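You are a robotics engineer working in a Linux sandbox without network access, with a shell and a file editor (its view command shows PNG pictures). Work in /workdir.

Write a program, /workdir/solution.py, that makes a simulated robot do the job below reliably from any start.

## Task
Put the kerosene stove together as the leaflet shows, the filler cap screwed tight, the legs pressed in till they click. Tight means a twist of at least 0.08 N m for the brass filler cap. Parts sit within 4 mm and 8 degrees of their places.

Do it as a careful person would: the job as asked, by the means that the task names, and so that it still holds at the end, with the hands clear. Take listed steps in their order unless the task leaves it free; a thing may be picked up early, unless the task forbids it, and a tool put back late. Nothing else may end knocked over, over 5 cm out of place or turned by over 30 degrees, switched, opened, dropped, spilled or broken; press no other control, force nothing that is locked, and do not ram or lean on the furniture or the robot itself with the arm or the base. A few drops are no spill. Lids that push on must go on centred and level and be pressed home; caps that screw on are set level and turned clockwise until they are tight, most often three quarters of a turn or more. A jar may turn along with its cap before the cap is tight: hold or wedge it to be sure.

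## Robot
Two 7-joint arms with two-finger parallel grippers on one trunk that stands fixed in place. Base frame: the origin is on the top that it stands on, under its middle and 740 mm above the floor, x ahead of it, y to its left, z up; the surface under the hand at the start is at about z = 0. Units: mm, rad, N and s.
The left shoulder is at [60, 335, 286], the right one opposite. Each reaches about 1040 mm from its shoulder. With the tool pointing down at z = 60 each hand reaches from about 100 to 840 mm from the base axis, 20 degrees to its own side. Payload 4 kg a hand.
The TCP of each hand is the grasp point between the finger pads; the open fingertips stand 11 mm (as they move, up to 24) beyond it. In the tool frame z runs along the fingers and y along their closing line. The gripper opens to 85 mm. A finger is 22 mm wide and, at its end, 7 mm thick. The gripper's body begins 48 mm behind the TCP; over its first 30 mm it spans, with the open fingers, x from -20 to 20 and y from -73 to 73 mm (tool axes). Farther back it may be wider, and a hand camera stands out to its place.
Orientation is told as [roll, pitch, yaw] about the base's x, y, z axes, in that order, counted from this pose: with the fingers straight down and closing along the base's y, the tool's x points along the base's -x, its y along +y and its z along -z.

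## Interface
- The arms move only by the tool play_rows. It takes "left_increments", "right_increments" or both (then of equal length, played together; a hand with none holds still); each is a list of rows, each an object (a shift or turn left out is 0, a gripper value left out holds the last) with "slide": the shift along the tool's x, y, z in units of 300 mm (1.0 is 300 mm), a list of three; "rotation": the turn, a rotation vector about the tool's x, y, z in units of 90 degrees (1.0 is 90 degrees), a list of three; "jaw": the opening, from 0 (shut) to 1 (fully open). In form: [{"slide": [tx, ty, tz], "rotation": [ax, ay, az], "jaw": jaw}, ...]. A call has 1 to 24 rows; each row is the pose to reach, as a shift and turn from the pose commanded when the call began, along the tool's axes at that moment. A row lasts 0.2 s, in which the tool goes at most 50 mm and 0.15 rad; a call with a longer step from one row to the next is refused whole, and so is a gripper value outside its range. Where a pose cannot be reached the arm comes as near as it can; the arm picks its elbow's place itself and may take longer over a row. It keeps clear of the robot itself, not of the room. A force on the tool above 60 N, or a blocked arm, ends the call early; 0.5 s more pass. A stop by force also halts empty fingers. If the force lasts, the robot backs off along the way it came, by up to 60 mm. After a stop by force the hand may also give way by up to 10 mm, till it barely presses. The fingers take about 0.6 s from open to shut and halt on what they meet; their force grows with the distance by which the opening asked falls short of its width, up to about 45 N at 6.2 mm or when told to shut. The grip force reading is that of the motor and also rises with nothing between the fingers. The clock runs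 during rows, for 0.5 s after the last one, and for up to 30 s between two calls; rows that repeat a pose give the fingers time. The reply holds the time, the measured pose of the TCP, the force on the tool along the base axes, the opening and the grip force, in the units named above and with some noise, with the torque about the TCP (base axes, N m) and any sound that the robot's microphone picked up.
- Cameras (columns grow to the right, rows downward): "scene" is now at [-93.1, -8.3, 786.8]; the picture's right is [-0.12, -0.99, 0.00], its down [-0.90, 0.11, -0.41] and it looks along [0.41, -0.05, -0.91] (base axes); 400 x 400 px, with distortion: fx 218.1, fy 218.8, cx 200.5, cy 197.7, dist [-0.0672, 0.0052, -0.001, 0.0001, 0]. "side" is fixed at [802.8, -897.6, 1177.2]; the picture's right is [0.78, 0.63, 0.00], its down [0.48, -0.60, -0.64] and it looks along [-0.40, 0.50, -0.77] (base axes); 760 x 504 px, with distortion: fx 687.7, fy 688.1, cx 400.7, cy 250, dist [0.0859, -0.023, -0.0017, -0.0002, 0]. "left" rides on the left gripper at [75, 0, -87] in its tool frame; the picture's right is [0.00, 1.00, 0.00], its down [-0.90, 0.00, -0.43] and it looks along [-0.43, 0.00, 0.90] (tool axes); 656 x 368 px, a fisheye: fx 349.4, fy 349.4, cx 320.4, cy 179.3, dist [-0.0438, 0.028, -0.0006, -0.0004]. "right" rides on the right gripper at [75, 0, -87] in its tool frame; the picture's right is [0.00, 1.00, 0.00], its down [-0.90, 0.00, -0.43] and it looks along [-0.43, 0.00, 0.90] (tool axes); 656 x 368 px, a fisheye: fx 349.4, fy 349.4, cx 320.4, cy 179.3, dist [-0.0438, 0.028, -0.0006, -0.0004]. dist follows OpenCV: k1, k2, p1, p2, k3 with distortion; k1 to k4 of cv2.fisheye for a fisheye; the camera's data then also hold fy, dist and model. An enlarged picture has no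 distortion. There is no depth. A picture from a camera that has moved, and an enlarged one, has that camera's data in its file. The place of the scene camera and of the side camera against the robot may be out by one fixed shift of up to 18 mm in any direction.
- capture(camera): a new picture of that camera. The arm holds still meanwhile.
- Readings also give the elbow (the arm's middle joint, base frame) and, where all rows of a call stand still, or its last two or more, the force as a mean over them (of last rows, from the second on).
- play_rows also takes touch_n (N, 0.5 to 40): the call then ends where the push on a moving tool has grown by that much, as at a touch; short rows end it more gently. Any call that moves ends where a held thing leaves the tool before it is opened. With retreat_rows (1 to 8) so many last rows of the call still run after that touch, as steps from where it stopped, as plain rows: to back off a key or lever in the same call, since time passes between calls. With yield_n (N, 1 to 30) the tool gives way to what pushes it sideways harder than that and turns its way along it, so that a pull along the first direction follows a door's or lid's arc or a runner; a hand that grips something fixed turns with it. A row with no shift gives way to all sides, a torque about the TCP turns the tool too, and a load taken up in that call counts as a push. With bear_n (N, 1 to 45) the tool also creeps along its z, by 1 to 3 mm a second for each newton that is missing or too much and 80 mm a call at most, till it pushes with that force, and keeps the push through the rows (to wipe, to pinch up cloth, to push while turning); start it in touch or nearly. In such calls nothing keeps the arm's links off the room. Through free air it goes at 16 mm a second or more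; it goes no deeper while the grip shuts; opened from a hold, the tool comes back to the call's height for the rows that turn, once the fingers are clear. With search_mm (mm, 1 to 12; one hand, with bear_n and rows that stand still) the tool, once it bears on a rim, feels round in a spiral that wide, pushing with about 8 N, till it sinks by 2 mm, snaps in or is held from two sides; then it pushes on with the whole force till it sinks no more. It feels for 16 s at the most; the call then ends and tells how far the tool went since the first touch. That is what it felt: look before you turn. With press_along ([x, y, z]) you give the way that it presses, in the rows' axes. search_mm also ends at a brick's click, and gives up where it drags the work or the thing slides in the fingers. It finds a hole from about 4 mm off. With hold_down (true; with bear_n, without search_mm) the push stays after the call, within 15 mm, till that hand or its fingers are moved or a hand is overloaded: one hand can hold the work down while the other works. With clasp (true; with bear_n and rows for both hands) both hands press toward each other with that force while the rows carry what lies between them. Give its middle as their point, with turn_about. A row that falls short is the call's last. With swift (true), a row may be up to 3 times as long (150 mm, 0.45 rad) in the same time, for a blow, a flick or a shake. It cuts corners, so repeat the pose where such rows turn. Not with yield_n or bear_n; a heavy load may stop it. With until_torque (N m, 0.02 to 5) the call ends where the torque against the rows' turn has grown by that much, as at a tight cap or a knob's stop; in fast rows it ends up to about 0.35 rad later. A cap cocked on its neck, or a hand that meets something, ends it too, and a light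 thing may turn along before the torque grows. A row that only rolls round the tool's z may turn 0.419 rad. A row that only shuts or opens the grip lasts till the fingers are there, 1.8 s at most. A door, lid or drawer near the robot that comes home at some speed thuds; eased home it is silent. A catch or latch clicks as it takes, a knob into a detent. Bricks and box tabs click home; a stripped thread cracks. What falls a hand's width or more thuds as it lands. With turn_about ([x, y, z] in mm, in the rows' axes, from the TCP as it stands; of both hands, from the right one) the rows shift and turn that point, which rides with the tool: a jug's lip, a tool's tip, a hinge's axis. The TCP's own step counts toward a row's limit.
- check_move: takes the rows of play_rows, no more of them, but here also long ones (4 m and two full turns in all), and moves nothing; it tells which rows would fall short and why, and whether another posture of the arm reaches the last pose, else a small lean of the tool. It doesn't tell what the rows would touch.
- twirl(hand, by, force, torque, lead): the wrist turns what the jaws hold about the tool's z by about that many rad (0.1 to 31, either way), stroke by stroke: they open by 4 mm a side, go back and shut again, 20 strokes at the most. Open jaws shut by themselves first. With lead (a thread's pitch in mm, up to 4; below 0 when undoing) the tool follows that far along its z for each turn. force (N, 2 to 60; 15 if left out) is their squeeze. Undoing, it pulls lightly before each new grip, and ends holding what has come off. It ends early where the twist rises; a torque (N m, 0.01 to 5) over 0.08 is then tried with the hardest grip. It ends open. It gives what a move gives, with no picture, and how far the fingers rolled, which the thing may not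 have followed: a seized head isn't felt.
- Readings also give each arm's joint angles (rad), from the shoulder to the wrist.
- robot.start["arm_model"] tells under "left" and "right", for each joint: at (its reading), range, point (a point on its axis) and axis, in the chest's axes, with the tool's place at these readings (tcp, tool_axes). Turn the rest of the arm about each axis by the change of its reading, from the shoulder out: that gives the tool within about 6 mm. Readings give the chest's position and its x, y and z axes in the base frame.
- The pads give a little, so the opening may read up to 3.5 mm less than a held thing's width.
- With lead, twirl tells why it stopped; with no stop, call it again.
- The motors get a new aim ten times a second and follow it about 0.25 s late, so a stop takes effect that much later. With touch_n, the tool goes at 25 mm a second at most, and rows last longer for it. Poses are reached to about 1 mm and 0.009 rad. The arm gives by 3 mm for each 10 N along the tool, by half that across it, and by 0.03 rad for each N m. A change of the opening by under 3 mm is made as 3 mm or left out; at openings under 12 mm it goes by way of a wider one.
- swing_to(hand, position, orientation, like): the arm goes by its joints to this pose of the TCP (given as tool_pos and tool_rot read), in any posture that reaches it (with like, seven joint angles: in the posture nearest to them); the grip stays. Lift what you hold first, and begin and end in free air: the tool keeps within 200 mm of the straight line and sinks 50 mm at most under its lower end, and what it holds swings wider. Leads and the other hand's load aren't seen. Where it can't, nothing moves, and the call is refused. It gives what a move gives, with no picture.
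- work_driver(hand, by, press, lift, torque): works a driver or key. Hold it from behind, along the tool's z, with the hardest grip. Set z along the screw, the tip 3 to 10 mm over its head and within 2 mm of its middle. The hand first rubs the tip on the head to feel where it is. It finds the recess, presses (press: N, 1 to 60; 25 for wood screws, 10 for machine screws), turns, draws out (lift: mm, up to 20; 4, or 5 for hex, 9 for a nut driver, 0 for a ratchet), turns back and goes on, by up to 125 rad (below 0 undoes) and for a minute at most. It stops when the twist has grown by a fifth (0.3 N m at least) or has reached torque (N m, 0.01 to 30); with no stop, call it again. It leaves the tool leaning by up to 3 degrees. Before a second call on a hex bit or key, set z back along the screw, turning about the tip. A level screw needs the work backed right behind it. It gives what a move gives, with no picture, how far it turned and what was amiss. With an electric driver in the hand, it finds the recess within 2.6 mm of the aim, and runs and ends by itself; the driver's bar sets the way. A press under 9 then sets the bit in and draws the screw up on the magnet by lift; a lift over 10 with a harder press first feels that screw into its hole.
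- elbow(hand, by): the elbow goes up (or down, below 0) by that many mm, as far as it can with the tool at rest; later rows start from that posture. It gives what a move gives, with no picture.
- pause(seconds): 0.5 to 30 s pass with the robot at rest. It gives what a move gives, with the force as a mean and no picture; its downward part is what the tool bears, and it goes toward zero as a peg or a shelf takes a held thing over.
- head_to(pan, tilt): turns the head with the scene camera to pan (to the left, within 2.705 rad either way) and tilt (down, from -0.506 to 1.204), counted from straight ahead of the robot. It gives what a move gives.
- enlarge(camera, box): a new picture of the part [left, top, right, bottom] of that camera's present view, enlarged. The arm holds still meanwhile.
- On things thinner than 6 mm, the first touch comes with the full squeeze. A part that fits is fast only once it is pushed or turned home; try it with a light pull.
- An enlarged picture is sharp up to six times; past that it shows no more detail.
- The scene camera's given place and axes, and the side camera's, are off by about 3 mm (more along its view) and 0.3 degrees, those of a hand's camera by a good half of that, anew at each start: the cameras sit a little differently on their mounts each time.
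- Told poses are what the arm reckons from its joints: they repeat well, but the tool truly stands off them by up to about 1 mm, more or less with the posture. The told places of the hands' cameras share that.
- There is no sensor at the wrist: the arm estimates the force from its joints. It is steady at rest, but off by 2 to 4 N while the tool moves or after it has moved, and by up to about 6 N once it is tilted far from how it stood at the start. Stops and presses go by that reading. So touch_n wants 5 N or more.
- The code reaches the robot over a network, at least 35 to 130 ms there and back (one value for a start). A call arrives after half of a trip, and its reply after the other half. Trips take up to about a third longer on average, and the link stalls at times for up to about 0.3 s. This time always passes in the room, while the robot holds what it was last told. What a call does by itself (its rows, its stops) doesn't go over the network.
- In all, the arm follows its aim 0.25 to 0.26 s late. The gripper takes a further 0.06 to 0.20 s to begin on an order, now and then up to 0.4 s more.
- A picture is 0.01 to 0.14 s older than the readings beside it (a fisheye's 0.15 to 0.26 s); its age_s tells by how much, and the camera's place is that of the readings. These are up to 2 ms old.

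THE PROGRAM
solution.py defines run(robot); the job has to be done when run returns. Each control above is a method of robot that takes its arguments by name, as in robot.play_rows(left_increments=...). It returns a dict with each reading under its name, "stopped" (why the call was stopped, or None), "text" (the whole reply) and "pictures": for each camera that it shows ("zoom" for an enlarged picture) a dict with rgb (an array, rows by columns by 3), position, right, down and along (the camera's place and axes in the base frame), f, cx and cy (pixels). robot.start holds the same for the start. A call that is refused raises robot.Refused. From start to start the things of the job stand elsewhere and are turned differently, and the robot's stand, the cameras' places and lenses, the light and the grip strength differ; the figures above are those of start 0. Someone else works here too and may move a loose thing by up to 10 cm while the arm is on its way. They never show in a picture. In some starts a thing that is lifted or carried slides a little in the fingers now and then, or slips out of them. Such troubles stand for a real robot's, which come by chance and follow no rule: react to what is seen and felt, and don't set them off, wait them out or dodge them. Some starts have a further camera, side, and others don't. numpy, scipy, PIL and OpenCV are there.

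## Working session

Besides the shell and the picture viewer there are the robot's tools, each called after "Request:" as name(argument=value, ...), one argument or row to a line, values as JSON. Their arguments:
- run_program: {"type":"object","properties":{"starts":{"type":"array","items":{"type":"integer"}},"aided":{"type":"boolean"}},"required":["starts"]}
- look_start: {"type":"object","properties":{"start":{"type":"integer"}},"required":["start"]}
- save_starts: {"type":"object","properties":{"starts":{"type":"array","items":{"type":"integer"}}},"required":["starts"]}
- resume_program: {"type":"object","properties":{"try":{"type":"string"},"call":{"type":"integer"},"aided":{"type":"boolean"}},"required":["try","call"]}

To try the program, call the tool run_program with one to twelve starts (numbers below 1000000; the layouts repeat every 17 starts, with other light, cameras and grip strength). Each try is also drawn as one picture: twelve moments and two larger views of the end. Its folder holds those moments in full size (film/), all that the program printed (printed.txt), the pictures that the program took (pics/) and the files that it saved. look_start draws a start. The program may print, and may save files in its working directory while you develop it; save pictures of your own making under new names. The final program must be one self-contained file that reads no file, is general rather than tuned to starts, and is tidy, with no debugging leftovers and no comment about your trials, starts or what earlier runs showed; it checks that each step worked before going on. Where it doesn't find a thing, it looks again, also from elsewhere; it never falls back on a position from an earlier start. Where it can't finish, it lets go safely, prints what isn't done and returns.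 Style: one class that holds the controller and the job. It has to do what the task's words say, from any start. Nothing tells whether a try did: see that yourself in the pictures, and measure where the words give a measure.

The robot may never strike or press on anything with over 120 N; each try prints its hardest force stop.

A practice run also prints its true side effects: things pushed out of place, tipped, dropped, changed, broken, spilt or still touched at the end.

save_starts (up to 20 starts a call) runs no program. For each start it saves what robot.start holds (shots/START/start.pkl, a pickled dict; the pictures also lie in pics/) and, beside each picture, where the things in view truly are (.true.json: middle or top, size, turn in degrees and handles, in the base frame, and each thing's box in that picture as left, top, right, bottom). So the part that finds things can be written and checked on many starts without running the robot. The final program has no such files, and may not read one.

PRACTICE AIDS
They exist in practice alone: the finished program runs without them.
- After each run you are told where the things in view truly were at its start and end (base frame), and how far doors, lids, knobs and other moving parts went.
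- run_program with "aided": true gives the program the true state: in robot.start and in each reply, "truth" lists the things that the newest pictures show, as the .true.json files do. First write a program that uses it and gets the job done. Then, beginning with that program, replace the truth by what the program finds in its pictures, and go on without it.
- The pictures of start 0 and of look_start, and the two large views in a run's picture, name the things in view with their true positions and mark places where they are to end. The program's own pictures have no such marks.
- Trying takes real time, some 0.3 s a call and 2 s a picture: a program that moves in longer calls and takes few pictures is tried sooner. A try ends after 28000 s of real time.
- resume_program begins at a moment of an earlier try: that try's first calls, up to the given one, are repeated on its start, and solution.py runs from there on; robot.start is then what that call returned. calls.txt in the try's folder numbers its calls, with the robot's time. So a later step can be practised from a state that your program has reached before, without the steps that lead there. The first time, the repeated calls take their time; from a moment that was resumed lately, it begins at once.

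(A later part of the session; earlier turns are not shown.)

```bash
                joints, cost = self.posture(hand, pose @ TURNING_GRIP.tool, self.joints(hand))
                if joints is not None and joints[6] + 0.0 < 0.0:
                    choices.append((cost, hand, yaw, pose))
        if not choices:
            raise RuntimeError("the cap cannot be reached")
        return min(choices)[1::2]

    def tighten(self, cap, seat):
        """Screw the cap down by half turns, till the wrist feels it tight."""
        grip = TURNING_GRIP
        hand, pose = self.wrench(cap)
        self.take_hold(cap, grip, hand, pose)
        start = self.tool(hand)
        for stroke in range(8):
            if stroke >= 4:
                self.act("twirl", hand=hand, by=0.5, force=40, torque=0.1, lead=3.0)
                if "torque" in (self.now["stopped"] or ""):
                    break
                self.grasp(hand, cap, grip)
            self.roll(hand, np.pi + 0.08, 0.3, 3.0)
            self.set_jaw(hand, grip.width + grip.spare)
            height = self.tool(hand)[2, 3]
            self.line(hand, shifted(self.tool(hand), 32 * Z))
            self.roll(hand, -np.pi, 0.4)
            self.reach(hand, shifted(start, Z * (height + 32 - start[2, 3])), 0.7)
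            self.push(hand, Z * (max(height, start[2, 3] - 6) - self.tool(hand)[2, 3]), 4.0, 9)
            self.grasp(hand, cap, grip)
        else:
            raise RuntimeError("the cap does not get tight")
        self.line(hand, shifted(self.tool(hand), 70 * Z), 15.0)
        cap.pose = shifted(seat, -6 * Z)
        self.shift_stove(self.view(hand, self.around(self.tank, 0)), [self.tank], 6)
        self.confirm(hand, cap, self.tank.pose @ frame(NECK - 10.5 * Z))

    def work(self, step):
        """Do what is left of a step."""
        for sought in list(self.lost):
            if {step.kind, step.base, "tank"} & {member.kind for member in sought.members}:
                self.retrieve(sought)
                self.lost = [other for other in self.lost if other is not sought]
        for hand in sorted(set(HANDS) - self.calibrated):
            self.calibrate(hand)
        if not step.part:
            step.part = self.install(step)
            if not step.part:
                return
            step.part.fitted, step.part.strayed, step.part.doubted, step.part.block = True, False, False, None
        if step.kind == "cap":
            self.tighten(step.part, self.seat(step))
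        if step.kind == "leg" and not self.snapped:
            self.press(step.part)
        step.done, self.snapped = True, False

    def inspect(self):
        """Look at the finished stove from two sides for parts that have been pushed off their seats."""
        open_to_view = [step for step in self.steps if step.kind in ("spreader", "wide tube", "ring", "rest")]
        points = np.vstack([self.around(step.part, 10) for step in open_to_view])
        target = np.append(middle(self.tank)[:2], points[:, 2].max())
        for angle in (0.5, 0.5 + np.pi, 2.0):
            view = self.look_from([polar(0.5, angle, 1)], target, 170, points)
            open_to_view = [step for step in open_to_view if not self.sits(view, step.part, step.part.pose)]
            if not open_to_view:
                return
        for step in open_to_view:
            self.lose(step.part)

    def assemble(self):
        """Do the steps in their order, each again where it went wrong."""
        while left := [step for step in self.steps if not step.done]:
            step = left[0]
            step.tries += 1
            if step.tries > 8:
                raise RuntimeError(f"giving up on the {step.kind}")
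            if not self.attempt(self.work, step):
                self.recover()
            elif all(step.done for step in self.steps):
                self.attempt(self.inspect)

    def run(self):
        self.attempt(self.survey) and self.attempt(self.assemble)
        self.recover()
        for hand in HANDS:
            self.attempt(self.take_turn, hand)
        left = [step.kind for step in self.steps if not step.done]
        print("Not done: " + ", ".join(left) if left else "The stove is together.")


def run(robot):
    StoveBuilder(robot).run()
EOF
sed -i 's/^from scipy.spatial.transform import Rotation/from scipy.spatial import cKDTree\nfrom scipy.spatial.transform import Rotation/' src/a_geometry.py
grep -h -E "joint angles|swing" /workdir/runs/018_start[79]/log.txt | tail -3; grep -E "^(left|right) " /workdir/runs/018_start[79]/log.txt | cut -c1-250; grep -E "^(shut|turned)" /workdir/runs/017_start[47]/log.txt | head -4
```

```text
  #96 184.7 swing r [142.5, 56.2, 376.2] [0.0, -0.002, -3.14] F [-0.1, 0.1, -0.5] w 26.9  [1.351, 0.194, -0.007, 1.419, 0.0, 1.529, -1.356] 
  #97 191.6 swing r [197.1, 31.2, 109.9] [0.002, -0.524, -0.529] F [1.9, -1.1, -0.7] w 26.9  [1.536, 0.628, -0.035, 1.855, 0.56, 1.018, 0.66] 
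  #111 207.8 swing r [205.9, 27.4, 166.1] [-0.004, 0.0, 0.0] F [-0.5, -0.1, 0.1] w 36.0  [1.14, 0.361, -0.052, 1.918, 0.026, 0.867, 1.934] 
/workdir/runs/018_start7/log.txt:left 0 [ 1.19  0.54  0.    1.97 -0.    0.64  1.95] 0.9882585361950318 [ 1.19  0.54 -0.    1.97 -0.    0.64 -1.19] [ 1.19  0.54 -0.    1.97 -0.    0.64 -2.76]
/workdir/runs/018_start7/log.txt:left 3.141592653589793 [ 1.19  0.54 -0.    1.97 -0.    0.64 -1.19] 0.6741121714517103 [ 1.19  0.54  0.    1.97 -0.    0.64  1.95] [ 1.19  0.53 -0.    1.97 -0.    0.64  0.38]
/workdir/runs/018_start7/log.txt:right 0 [ 1.09  0.42 -0.    2.22 -0.01  0.5   2.05] 0.6278884865483445 [ 1.09  0.42 -0.    2.22 -0.01  0.5  -1.09] [ 1.09  0.42  0.    2.22 -0.01  0.5   0.48]
/workdir/runs/018_start7/log.txt:right 3.141592653589793 [ 1.09  0.42 -0.    2.22 -0.01  0.5  -1.09] 0.3551541416834183 [ 1.09  0.42 -0.    2.22 -0.01  0.5   2.05] [ 1.1   0.42 -0.    2.22 -0.01  0.5  -2.66]
/workdir/runs/018_start9/log.txt:left 0 [ 1.12  0.44  0.    2.18 -0.    0.52  2.03] 1.5600157885869979 [ 1.12  0.44  0.    2.18 -0.    0.52 -1.12] [ 1.12  0.44 -0.    2.18 -0.    0.52 -2.69]
/workdir/runs/018_start9/log.txt:left 3.141592653589793 [ 1.12  0.44  0.    2.18 -0.    0.52 -1.12] 1.2451963419233492 [ 1.12  0.44  0.    2.18 -0.    0.52  2.03] [ 1.12  0.44 -0.    2.18 -0.    0.52  0.45]
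/workdir/runs/018_start9/log.txt:right 0 [ 1.18  0.51 -0.    2.02 -0.    0.6   1.97] 0.44991521335276735 [ 1.18  0.51  0.    2.02 -0.    0.6  -1.18] [ 1.18  0.51 -0.    2.02 -0.    0.6   0.39]
/workdir/runs/018_start9/log.txt:right 3.141592653589793 [ 1.18  0.51  0.    2.02 -0.    0.6  -1.18] 0.5068682429715295 [ 1.18  0.51 -0.    2.02 -0.    0.6   1.97] [ 1.18  0.51  0.    2.02 -0.    0.6  -2.75]
/workdir/runs/017_start4/log.txt:shut M [0.19, -0.25, 0.22] F [-1.1, -1.5, -1.1] grip 43.7 [1.246, 0.616, 0.01, 1.796, -0.016, 0.73, 1.913]
/workdir/runs/017_start4/log.txt:turned M [0.09, 0.05, 0.18] F [-0.4, 0.1, -0.6] grip 43.3 [1.361, 0.618, 0.18, 1.803, -0.162, 0.733, 1.433]
/workdir/runs/017_start7/log.txt:shut M [-0.11, 0.11, 0.13] F [-0.1, 2.5, 2.3] grip 29.1 [1.192, 0.538, -0.005, 1.967, 0.003, 0.642, -1.196]
/workdir/runs/017_start7/log.txt:turned M [-0.23, -0.05, 0.22] F [-1.1, 0.7, 1.3] grip 28.9 [1.182, 0.538, -0.021, 1.967, 0.019, 0.642, -1.15]
```

```bash
cd /workdir/dev; ls; wc -l src/*.py; cat build.sh; cat src/a_geometry.py
```

```text
base.py
brief.sh
build.sh
dv.py
k0.py
m1.py
m2.py
m3.py
m4.py
meas.py
mont.py
src
src_016
state.sh
stove.py
t1.py
t2.py
t_a.py
t_b.py
t_dbg.py
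t_state.py
t_survey.py
  402 src/a_geometry.py
  158 src/b_vision.py
  270 src/b_vision2.py
   76 src/c_arm.py
   58 src/d_grips.py
  446 src/e_class.py
  443 src/f_parts.py
 1853 total
#!/bin/bash
cd /workdir/dev; cat src/*.py > stove.py; cat stove.py "$@" > ../solution.py; python3 -m py_compile ../solution.py
"""Put the kerosene stove together as its leaflet shows.

The parts are found by fitting models of their shapes to the pictures of the hand cameras.
Grasps and paths are planned against the same models.  Units are mm, rad and N.
"""
from functools import lru_cache
from types import SimpleNamespace as Record

import cv2
import numpy as np
from scipy.ndimage import map_coordinates, uniform_filter
from scipy.spatial import cKDTree
from scipy.spatial.transform import Rotation

X, Y, Z = np.eye(3)
DOWN = np.diag([-1.0, 1.0, -1.0])
HANDS = ("left", "right")
DEG = np.pi / 180
SURE = 0.2  # the merit from which a thing counts as found
FINEST = 0.22  # mm to a pixel; the models are no truer than that


# ---------------------------------------------------------------- poses

def turn(axis, angle):
    """The rotation about an axis by an angle, or one for each of many angles."""
    angle = np.asarray(angle, float)
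    matrices = Rotation.from_rotvec(angle.reshape(-1, 1) * axis).as_matrix()
    return matrices.reshape(angle.shape + (3, 3))


def frame(position=(0, 0, 0), rotation=np.eye(3)):
    """A pose as a 4 x 4 matrix, or a stack of them."""
    position, rotation = np.asarray(position, float), np.asarray(rotation, float)
    pose = np.zeros(np.broadcast_shapes(position.shape[:-1], rotation.shape[:-2]) + (4, 4))
    pose[..., :3, :3], pose[..., :3, 3], pose[..., 3, 3] = rotation, position, 1
    return pose


def inverse(pose):
    return np.linalg.inv(pose)


def carried(pose, points):
    """Points of a pose's frame, told in the frame around it."""
    points = np.asarray(points, float)
    if points.ndim == 1:
        return pose[..., :3, :3] @ points + pose[..., :3, 3]
    return points @ np.swapaxes(pose[..., :3, :3], -1, -2) + pose[..., None, :3, 3]


def shifted(pose, shift):
    return frame(shift) @ pose


def twisted(pose, twist, pivot):
    """A pose shifted by twist[:3] and turned about the pivot by the vector twist[3:]."""
    rotation = Rotation.from_rotvec(twist[..., 3:]).as_matrix()
    return frame(pivot + twist[..., :3] - rotation @ pivot, rotation) @ pose


def angle_between(a, b):
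    return np.arccos(np.clip(np.dot(a, b) / np.linalg.norm(a) / np.linalg.norm(b), -1, 1))


def unit(vector):
    return vector / np.linalg.norm(vector)


def polar(radius, angle, z=0.0):
    return np.array([radius * np.cos(angle), radius * np.sin(angle), z])


# ---------------------------------------------------------------- shapes

def solid(polygon, half=None, at=(0, 0, 0), yaw=0.0, cut=False, sharp=True):
    """A polygon in (x, z), turned about z or, with half, drawn out that far each way along y.

    A cut is taken out of the solids before it.  Only sharp solids have edges worth fitting.
    """
    polygon = np.array(polygon, float)
    outlines = [polygon] if half else [polygon, polygon * (-1, 1)]
    low, high = np.vstack(outlines).min(0), np.vstack(outlines).max(0)
    cell = max(0.2, (high - low).max() / 400)
    origin = low - 12
    columns, rows = np.ceil((high + 12 - origin) / cell).astype(int)
    mask = np.zeros((rows, columns), np.uint8)
    for outline in outlines:
        cv2.fillPoly(mask, [np.round((outline - origin) / cell * 16).astype(np.int32)], 1, shift=4)
    field = cell * (cv2.distanceTransform(1 - mask, cv2.DIST_L2, 5)
                    - np.maximum(cv2.distanceTransform(mask, cv2.DIST_L2, 5) - 1, 0))
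    depth = half or high[0]
    pose = frame(at, turn(Z, yaw))
    corners = [(x, y, z) for x in (low[0], high[0]) for y in (-depth, depth) for z in (low[1], high[1])]
    return Record(polygon=polygon, half=half, pose=pose, back=inverse(pose), cut=cut, sharp=sharp,
                  field=field, origin=origin, cell=cell, corners=carried(pose, corners))


def box(x, y, z, **more):
    return solid([(x[0], z[0]), (x[1], z[0]), (x[1], z[1]), (x[0], z[1])], half=y, **more)


def tube(inner, outer, bottom, top, **more):
    return solid([(inner, bottom), (outer, bottom), (outer, top), (inner, top)], **more)


def solid_distance(part, points):
    x, y, z = np.moveaxis(carried(part.back, points), -1, 0)
    u = ((x if part.half else np.hypot(x, y)) - part.origin[0]) / part.cell
    v = (z - part.origin[1]) / part.cell
    column = np.clip(u + 0.5, 0, part.field.shape[1] - 1).astype(int)
    row = np.clip(v + 0.5, 0, part.field.shape[0] - 1).astype(int)
    beyond = np.maximum(np.hypot(u - column, v - row) - 1, 0) * part.cell
    flat = part.field[row, column] + beyond
    if not part.half:
        return flat
    side = np.abs(y) - part.half
    return np.where((flat > 0) & (side > 0), np.hypot(flat, side), np.maximum(flat, side))


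def distance(model, points):
    """How far points of a model's frame lie outside it; below zero inside."""
    result = np.full(len(points), np.inf)
    for part in model.solids:
        found = solid_distance(part, points)
        result = np.maximum(result, -found) if part.cut else np.minimum(result, found)
    return result


def skin(model, spacing):
    """For each solid of a model, points about that far apart on its surface."""
    patches = []
    for part in model.solids:
        if part.cut:
            continue
        lines = []
        for a, b in zip(part.polygon, np.roll(part.polygon, -1, 0)):
            for x, z in np.linspace(a, b, int(np.linalg.norm(b - a) / spacing) + 1, endpoint=False):
                if part.half:
                    across = np.linspace(-part.half, part.half, int(2 * part.half / spacing) + 2)
                    line = [(x, y, z) for y in across]
                else:
                    around = np.linspace(0, 2 * np.pi, int(2 * np.pi * x / spacing) + 4, endpoint=False)
                    line = [polar(x, angle, z) for angle in around]
                lines += line
        patches.append(carried(part.pose, lines))
    return patches


def shape(solids, colours=(), fold=0):
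    """A model made of solids.  fold tells how often it repeats in a turn about z; 0 is round."""
    corners = np.vstack([part.corners for part in solids if not part.cut])
    low, high = corners.min(0), corners.max(0)
    model = Record(solids=solids, colours=colours, fold=fold, low=low, high=high,
                   centre=(low + high) / 2, size=(high - low).max())
    model.patches = skin(model, max(4.0, model.size / 20))
    model.skin = np.vstack(model.patches)
    if colours:
        rim = 4 + model.size / 20
        points = np.random.default_rng(0).uniform(low - 2 * rim, high + 2 * rim, (20000, 3))
        away = distance(model, points)
        model.core = points[away < 0][:60]
        model.halo = points[(away > rim) & (away < 2 * rim) & (points[:, 2] > 0)][:60]
    return model


def joined(members, colours=(), fold=1):
    """One model for several, each given with its pose."""
    solids = [Record(**{**vars(part), "pose": pose @ part.pose, "back": inverse(pose @ part.pose),
                        "corners": carried(pose, part.corners)})
              for model, pose in members for part in model.solids]
    return shape(solids, colours, fold)


def resting(model, rotation):
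    """The pose of a model that is turned so and set on the table."""
    return frame(-Z * (model.skin @ rotation.T)[:, 2].min(), rotation)


def spins(model):
    """The turns about its z that leave a model as it is."""
    return frame(rotation=turn(Z, np.linspace(0, 2 * np.pi, model.fold or 24, endpoint=False)))


def sole(model):
    """Points on the underside of a model."""
    points = model.skin[model.skin[:, 2] < 1.6]
    return points[::len(points) // 40 + 1]


def outline(model, eye, spacing):
    """Points on the edges and contours of a model as seen from the eye, and their directions."""
    points, directions = [], []
    for part in model.solids:
        if not part.sharp:
            continue
        lines, arcs = [], []
        ex, ey, ez = carried(part.back, eye)
        for (x0, z0), (x1, z1) in zip(part.polygon, np.roll(part.polygon, -1, 0)):
            if part.half:
                h = part.half
                lines += [((x0, -h, z0), (x0, h, z0)), ((x0, h, z0), (x1, h, z1)), ((x0, -h, z0), (x1, -h, z1))]
                continue
            if x0 > 0:
                count = int(np.clip(2 * np.pi * x0 / spacing, 16, 72))
                angle = np.linspace(0, 2 * np.pi, count, endpoint=False)
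                c, s = np.cos(angle), np.sin(angle)
                arcs.append((np.stack([x0 * c, x0 * s, z0 + 0 * c], 1), np.stack([-s, c, 0 * c], 1)))
            if abs(z1 - z0) > 3 and x0 > 0:
                cosine = (x0 + (x1 - x0) * (ez - z0) / (z1 - z0)) / (np.hypot(ex, ey) + 1e-6)
                for sign in (1, -1) if abs(cosine) < 1 else ():
                    angle = np.arctan2(ey, ex) + sign * np.arccos(cosine)
                    lines.append((polar(x0, angle, z0), polar(x1, angle, z1)))
        for a, b in np.array(lines).reshape(-1, 2, 3):
            length = np.linalg.norm(b - a)
            count = int(min(length / spacing + 0.5, 40))
            along = (np.arange(count)[:, None] + 1) / (count + 1)
            arcs.append((a + along * (b - a), np.tile((b - a) / length, (count, 1))))
        points += [carried(part.pose, p) for p, _ in arcs]
        directions += [d @ part.pose[:3, :3].T for _, d in arcs]
    return np.vstack(points), np.vstack(directions)


def hidden(points, eye, things):
    """Which points one of the things hides from the eye."""
    result = np.zeros(len(points), bool)
    for thing in things:
        model, back = thing.model, inverse(thing.pose)
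        start = carried(back, points)
        ray = carried(back, eye) - start
        length = np.linalg.norm(ray, axis=1)
        ray = ray / length[:, None] + 1e-9
        bounds = np.stack([(model.low - start) / ray, (model.high - start) / ray])
        gone, end = np.maximum(bounds.min(0).max(1), 0.5), np.minimum(bounds.max(0).min(1), length - 25)
        active = np.flatnonzero((gone < end) & ~result)
        while len(active):
            away = distance(model, start[active] + gone[active, None] * ray[active])
            result[active[away < -0.35]] = True
            gone[active] += np.maximum(0.8 * away, 1.0)
            active = active[(away >= -0.35) & (gone[active] < end[active])]
    return result


def gaps(points, things, reach):
    """For each point, the distance to the table or the nearest thing, counted up to reach."""
    result = np.minimum(points[:, 2], reach)
    for thing in things:
        local = carried(inverse(thing.pose), points)
        near = np.maximum(thing.model.low - local, local - thing.model.high).max(1) < result
        result[near] = np.minimum(result[near], distance(thing.model, local[near]))
    return result


def gap(points, things, radius=0.0, reach=60.0):
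    """The least distance from balls at the points to the things, counted up to reach."""
    radius = np.broadcast_to(radius, points.shape[:-1]).ravel()
    points, least = points.reshape(-1, 3), reach
    for thing in things:
        local = carried(inverse(thing.pose), points)
        near = np.maximum(thing.model.low - local, local - thing.model.high).max(1) - radius < least
        if near.any():
            least = min(least, (distance(thing.model, local[near]) - radius[near]).min())
    return least


# ---------------------------------------------------------------- the stove and the robot

WICK_SEATS = [polar(34, (30 + 60 * k) * DEG, 50) for k in range(6)]
LEG_SEATS = [polar(75, 120 * k * DEG, 52.5) for k in range(3)]
NECK = polar(86, np.pi, 60.5)
TRAY_FLOOR = 78.0
POCKETS = [frame(polar(70.7, (60 + 120 * k) * DEG, 6), turn(Z, (60 + 120 * k) * DEG)) for k in range(3)]

MODELS = {
    "tank": shape(
        [solid([(0, 0), (105, 0), (105, 46), (101, 50), (0, 50)], sharp=False),
         solid([(0, 74), (53.1, 74), (53.1, 86), (47.8, 86), (47.8, 78), (20.2, 78), (20.2, 84), (18.1, 86), (0, 86)]),
         solid([(0, 50), (9.2, 50), (9.2, 59.5), (8.2, 60.5), (6.2, 60.5), (0, 60.5)], at=NECK * (1, 1, 0))]
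        + [tube(4.15, 6.8, 50, 88, at=seat * (1, 1, 0)) for seat in WICK_SEATS]
        + [tube(4.15, 9, 50, 62.5, at=seat * (1, 1, 0)) for seat in LEG_SEATS],
        ("green", "pale", "dark"), fold=1),
    "leaflet": shape(
        [solid([(-97, 0), (97, 0), (38, 265)], half=210)], ("pale", "green", "dark"), fold=1),
    "ring": shape(
        [solid([(52, 0), (92, 0), (92, 14), (89, 14), (89, 6), (52, 6)])]
        + [box((-14.7, 14.7), 8, (0, 9), at=p[:3, 3], yaw=np.arctan2(p[1, 3], p[0, 3])) for p in POCKETS]
        + [box((-11.85, 11.85), 5.15, (0, 9), at=p[:3, 3], yaw=np.arctan2(p[1, 3], p[0, 3]), cut=True) for p in POCKETS]
        + [tube(0, 4.85, 0, 6, at=seat * (1, 1, 0), cut=True) for seat in LEG_SEATS],
        ("green", "pale"), fold=3),
    "wick block": shape([box((-57, 57), 37, (0, 26))], ("yellow",), fold=2),
    "leg block": shape([box((-62, 62), 17, (0, 16))], ("yellow",), fold=2),
    "wide tube": shape([tube(43, 47.1, 0, 88)], ("steel",)),
    "narrow tube": shape([tube(21, 24.1, 0, 80)], ("steel",)),
    "spreader": shape(
        [solid([(0, 0), (19, 0), (20.3, 1.5), (20.3, 6), (25, 6), (25, 9), (8, 9), (8, 23.5), (6.5, 25), (0, 25)])],
        ("yellow",)),
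    "cap": shape([solid([(0, 15), (10.5, 15), (10.5, 0), (13.25, 0), (13.25, 18), (0, 18)])], ("yellow",)),
    "rest": shape(
        [solid([(-9.8, 0), (9.8, 0), (11, 1.2), (11, 26.4), (7.4, 30), (-11, 30), (-32, 30), (-32, 25.2),
                (-11, 16.4), (-11, 1.2)], half=4.45)], ("dark",), fold=1),
    "leg": shape(
        [solid([(0, 0), (2.8, 0), (3.8, 1.5), (3.8, 10), (9, 10), (9, 17), (6.5, 17), (6.5, 124), (3.8, 124),
                (3.8, 131), (2, 136), (0, 136)])], ("dark",)),
    "wick": shape([solid([(0, 0), (3, 0), (3.9, 1.5), (3.9, 56.5), (3, 58), (0, 58)])], ("pale",)),
}

# The wicks and the legs come standing in the holes of wooden blocks.
HOLES = {"wick": [(x, y, 4) for x in (-40, 0, 40) for y in (-20, 20)], "leg": [(x, 0, 6) for x in (-45, 0, 45)]}
REVERSIBLE = ("wick", "narrow tube", "wide tube")

# The tilts about y, in degrees, at which a part can come to rest on the table, the handiest first.
TILTS = {"cap": (0, 90, 180), "wick": (90,), "leg": (91.3,), "narrow tube": (0, 90), "wide tube": (0, 90),
         "spreader": (0, 139, 180), "ring": (0,), "rest": (0, -48.8, 90, 180)}
STANCES = {kind: [resting(MODELS[kind], turn(Y, tilt * DEG)) for tilt in tilts] for kind, tilts in TILTS.items()}
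STANCES["rest"][3:3] = [resting(MODELS["rest"], turn(X, side * DEG)) for side in (90, -90)]

# The leaflet's steps: the part, what takes it, its place there, and how deep it goes in.
STEPS = ([("cap", "tank", frame(NECK - 4.5 * Z), 4.5)]
         + [("wick", "tank", frame(seat), 38) for seat in WICK_SEATS]
         + [("narrow tube", "tank", frame(TRAY_FLOOR * Z), 8), ("spreader", "narrow tube", frame(74 * Z), 6),
            ("wide tube", "tank", frame(TRAY_FLOOR * Z), 8)]
         + [("leg", "tank", frame(seat), 10) for seat in LEG_SEATS]
         + [("ring", "leg", frame(176.5 * Z), 12)]
         + [("rest", "ring", pocket, 9) for pocket in POCKETS])

MAST = Record(kind="mast", pose=frame(), model=shape(
    [tube(0, 52, 0, 85), box((-115, 75), 30, (85, 125)),
     solid([(-22, 105), (22, 105), (-128, 800), (-172, 800)], half=22)]))

LINKS = [shape([tube(0, radius, -30, length + 40)])
         for radius, length in ((50, 286), (54, 421), (50, 314), (45, 150))]


def new_thing(kind, pose=np.eye(4), block=None):
    """A thing on the table.  It is fitted once it is on the stove, and strayed if it lies on or against others."""
    return Record(kind=kind, model=MODELS[kind], pose=pose, block=block, fitted=kind == "tank",
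                  strayed=False, doubted=False)


def middle(thing):
    return carried(thing.pose, thing.model.centre)


def surface(thing):
    return carried(thing.pose, thing.model.skin)


def crown(thing):
    """The point just over a thing's middle."""
    return np.append(middle(thing)[:2], surface(thing)[:, 2].max() + 3)


def group(members, stances=(np.eye(4),)):
    """One thing that stands for several which keep their places against the first."""
    first = members[0]
    places = [inverse(first.pose) @ member.pose for member in members]
    colours = tuple({colour for member in members for colour in member.model.colours})
    model = joined([(m.model, place) for m, place in zip(members, places)], colours) if members[1:] else first.model
    return Record(kind=first.kind, model=model, pose=first.pose, members=members, places=places, stances=stances)


def stand(kind):
    """A block with all its pins."""
    block = new_thing(kind + " block")
    return group([block] + [new_thing(kind, frame(hole), block) for hole in HOLES[kind]])


def upended(thing):
    """The pose of a thing with its ends swapped."""
    return thing.pose @ frame(2 * thing.model.centre, turn(X, np.pi))


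def is_at(thing, seat, slack=3.0):
    """Whether a thing is within so many mm, and twice as many degrees, of a seat."""
    miss = middle(thing) - carried(seat, thing.model.centre)
    askew = angle_between(thing.pose[:3, 2], seat[:3, 2])
    if thing.model.fold:
        askew = Rotation.from_matrix((inverse(seat @ spins(thing.model)) @ thing.pose)[:, :3, :3]).magnitude().min()
    return max(np.linalg.norm(miss[:2]), abs(miss[2]), askew / DEG / 2) < slack


def finger_reach(opening):
    """How far the fingertips stand beyond the TCP at an opening."""
    return np.sqrt(57.0 ** 2 - ((opening - 11) / 2) ** 2) - 32.2


@lru_cache
def hand_model(opening):
    """The gripper with its camera, in the tool frame."""
    tip, inner = finger_reach(opening), opening / 2
    solids = [box((-42, 42), 21, (-100, -48), yaw=np.pi / 2), tube(0, 39, -200, -100),
              box((-56, -31), 18, (-120, -82)), box((37, 100), 15, (-125, -80)), box((30, 81), 46, (-168, -135))]
    for yaw in (np.pi / 2, -np.pi / 2):
        link = [(inner, tip - 38), (inner + 15, tip - 38), (inner + 32, tip - 46),
                (68 + inner / 7, tip - 95), (38, -100), (inner / 3 + 5, -60)]
        solids += [box((inner, inner + 7), 11, (tip - 38, tip), yaw=yaw),
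                   box((inner + 7, inner + 14), 8, (tip - 38, tip - 7), yaw=yaw),
                   solid(link, half=17, yaw=yaw)]
    model = shape(solids)
    fingers = np.vstack(skin(model, 3.0))
    model.skin = np.vstack([fingers[fingers[:, 2] > tip - 40], model.skin[model.skin[:, 2] <= tip - 40]])
    return model
```

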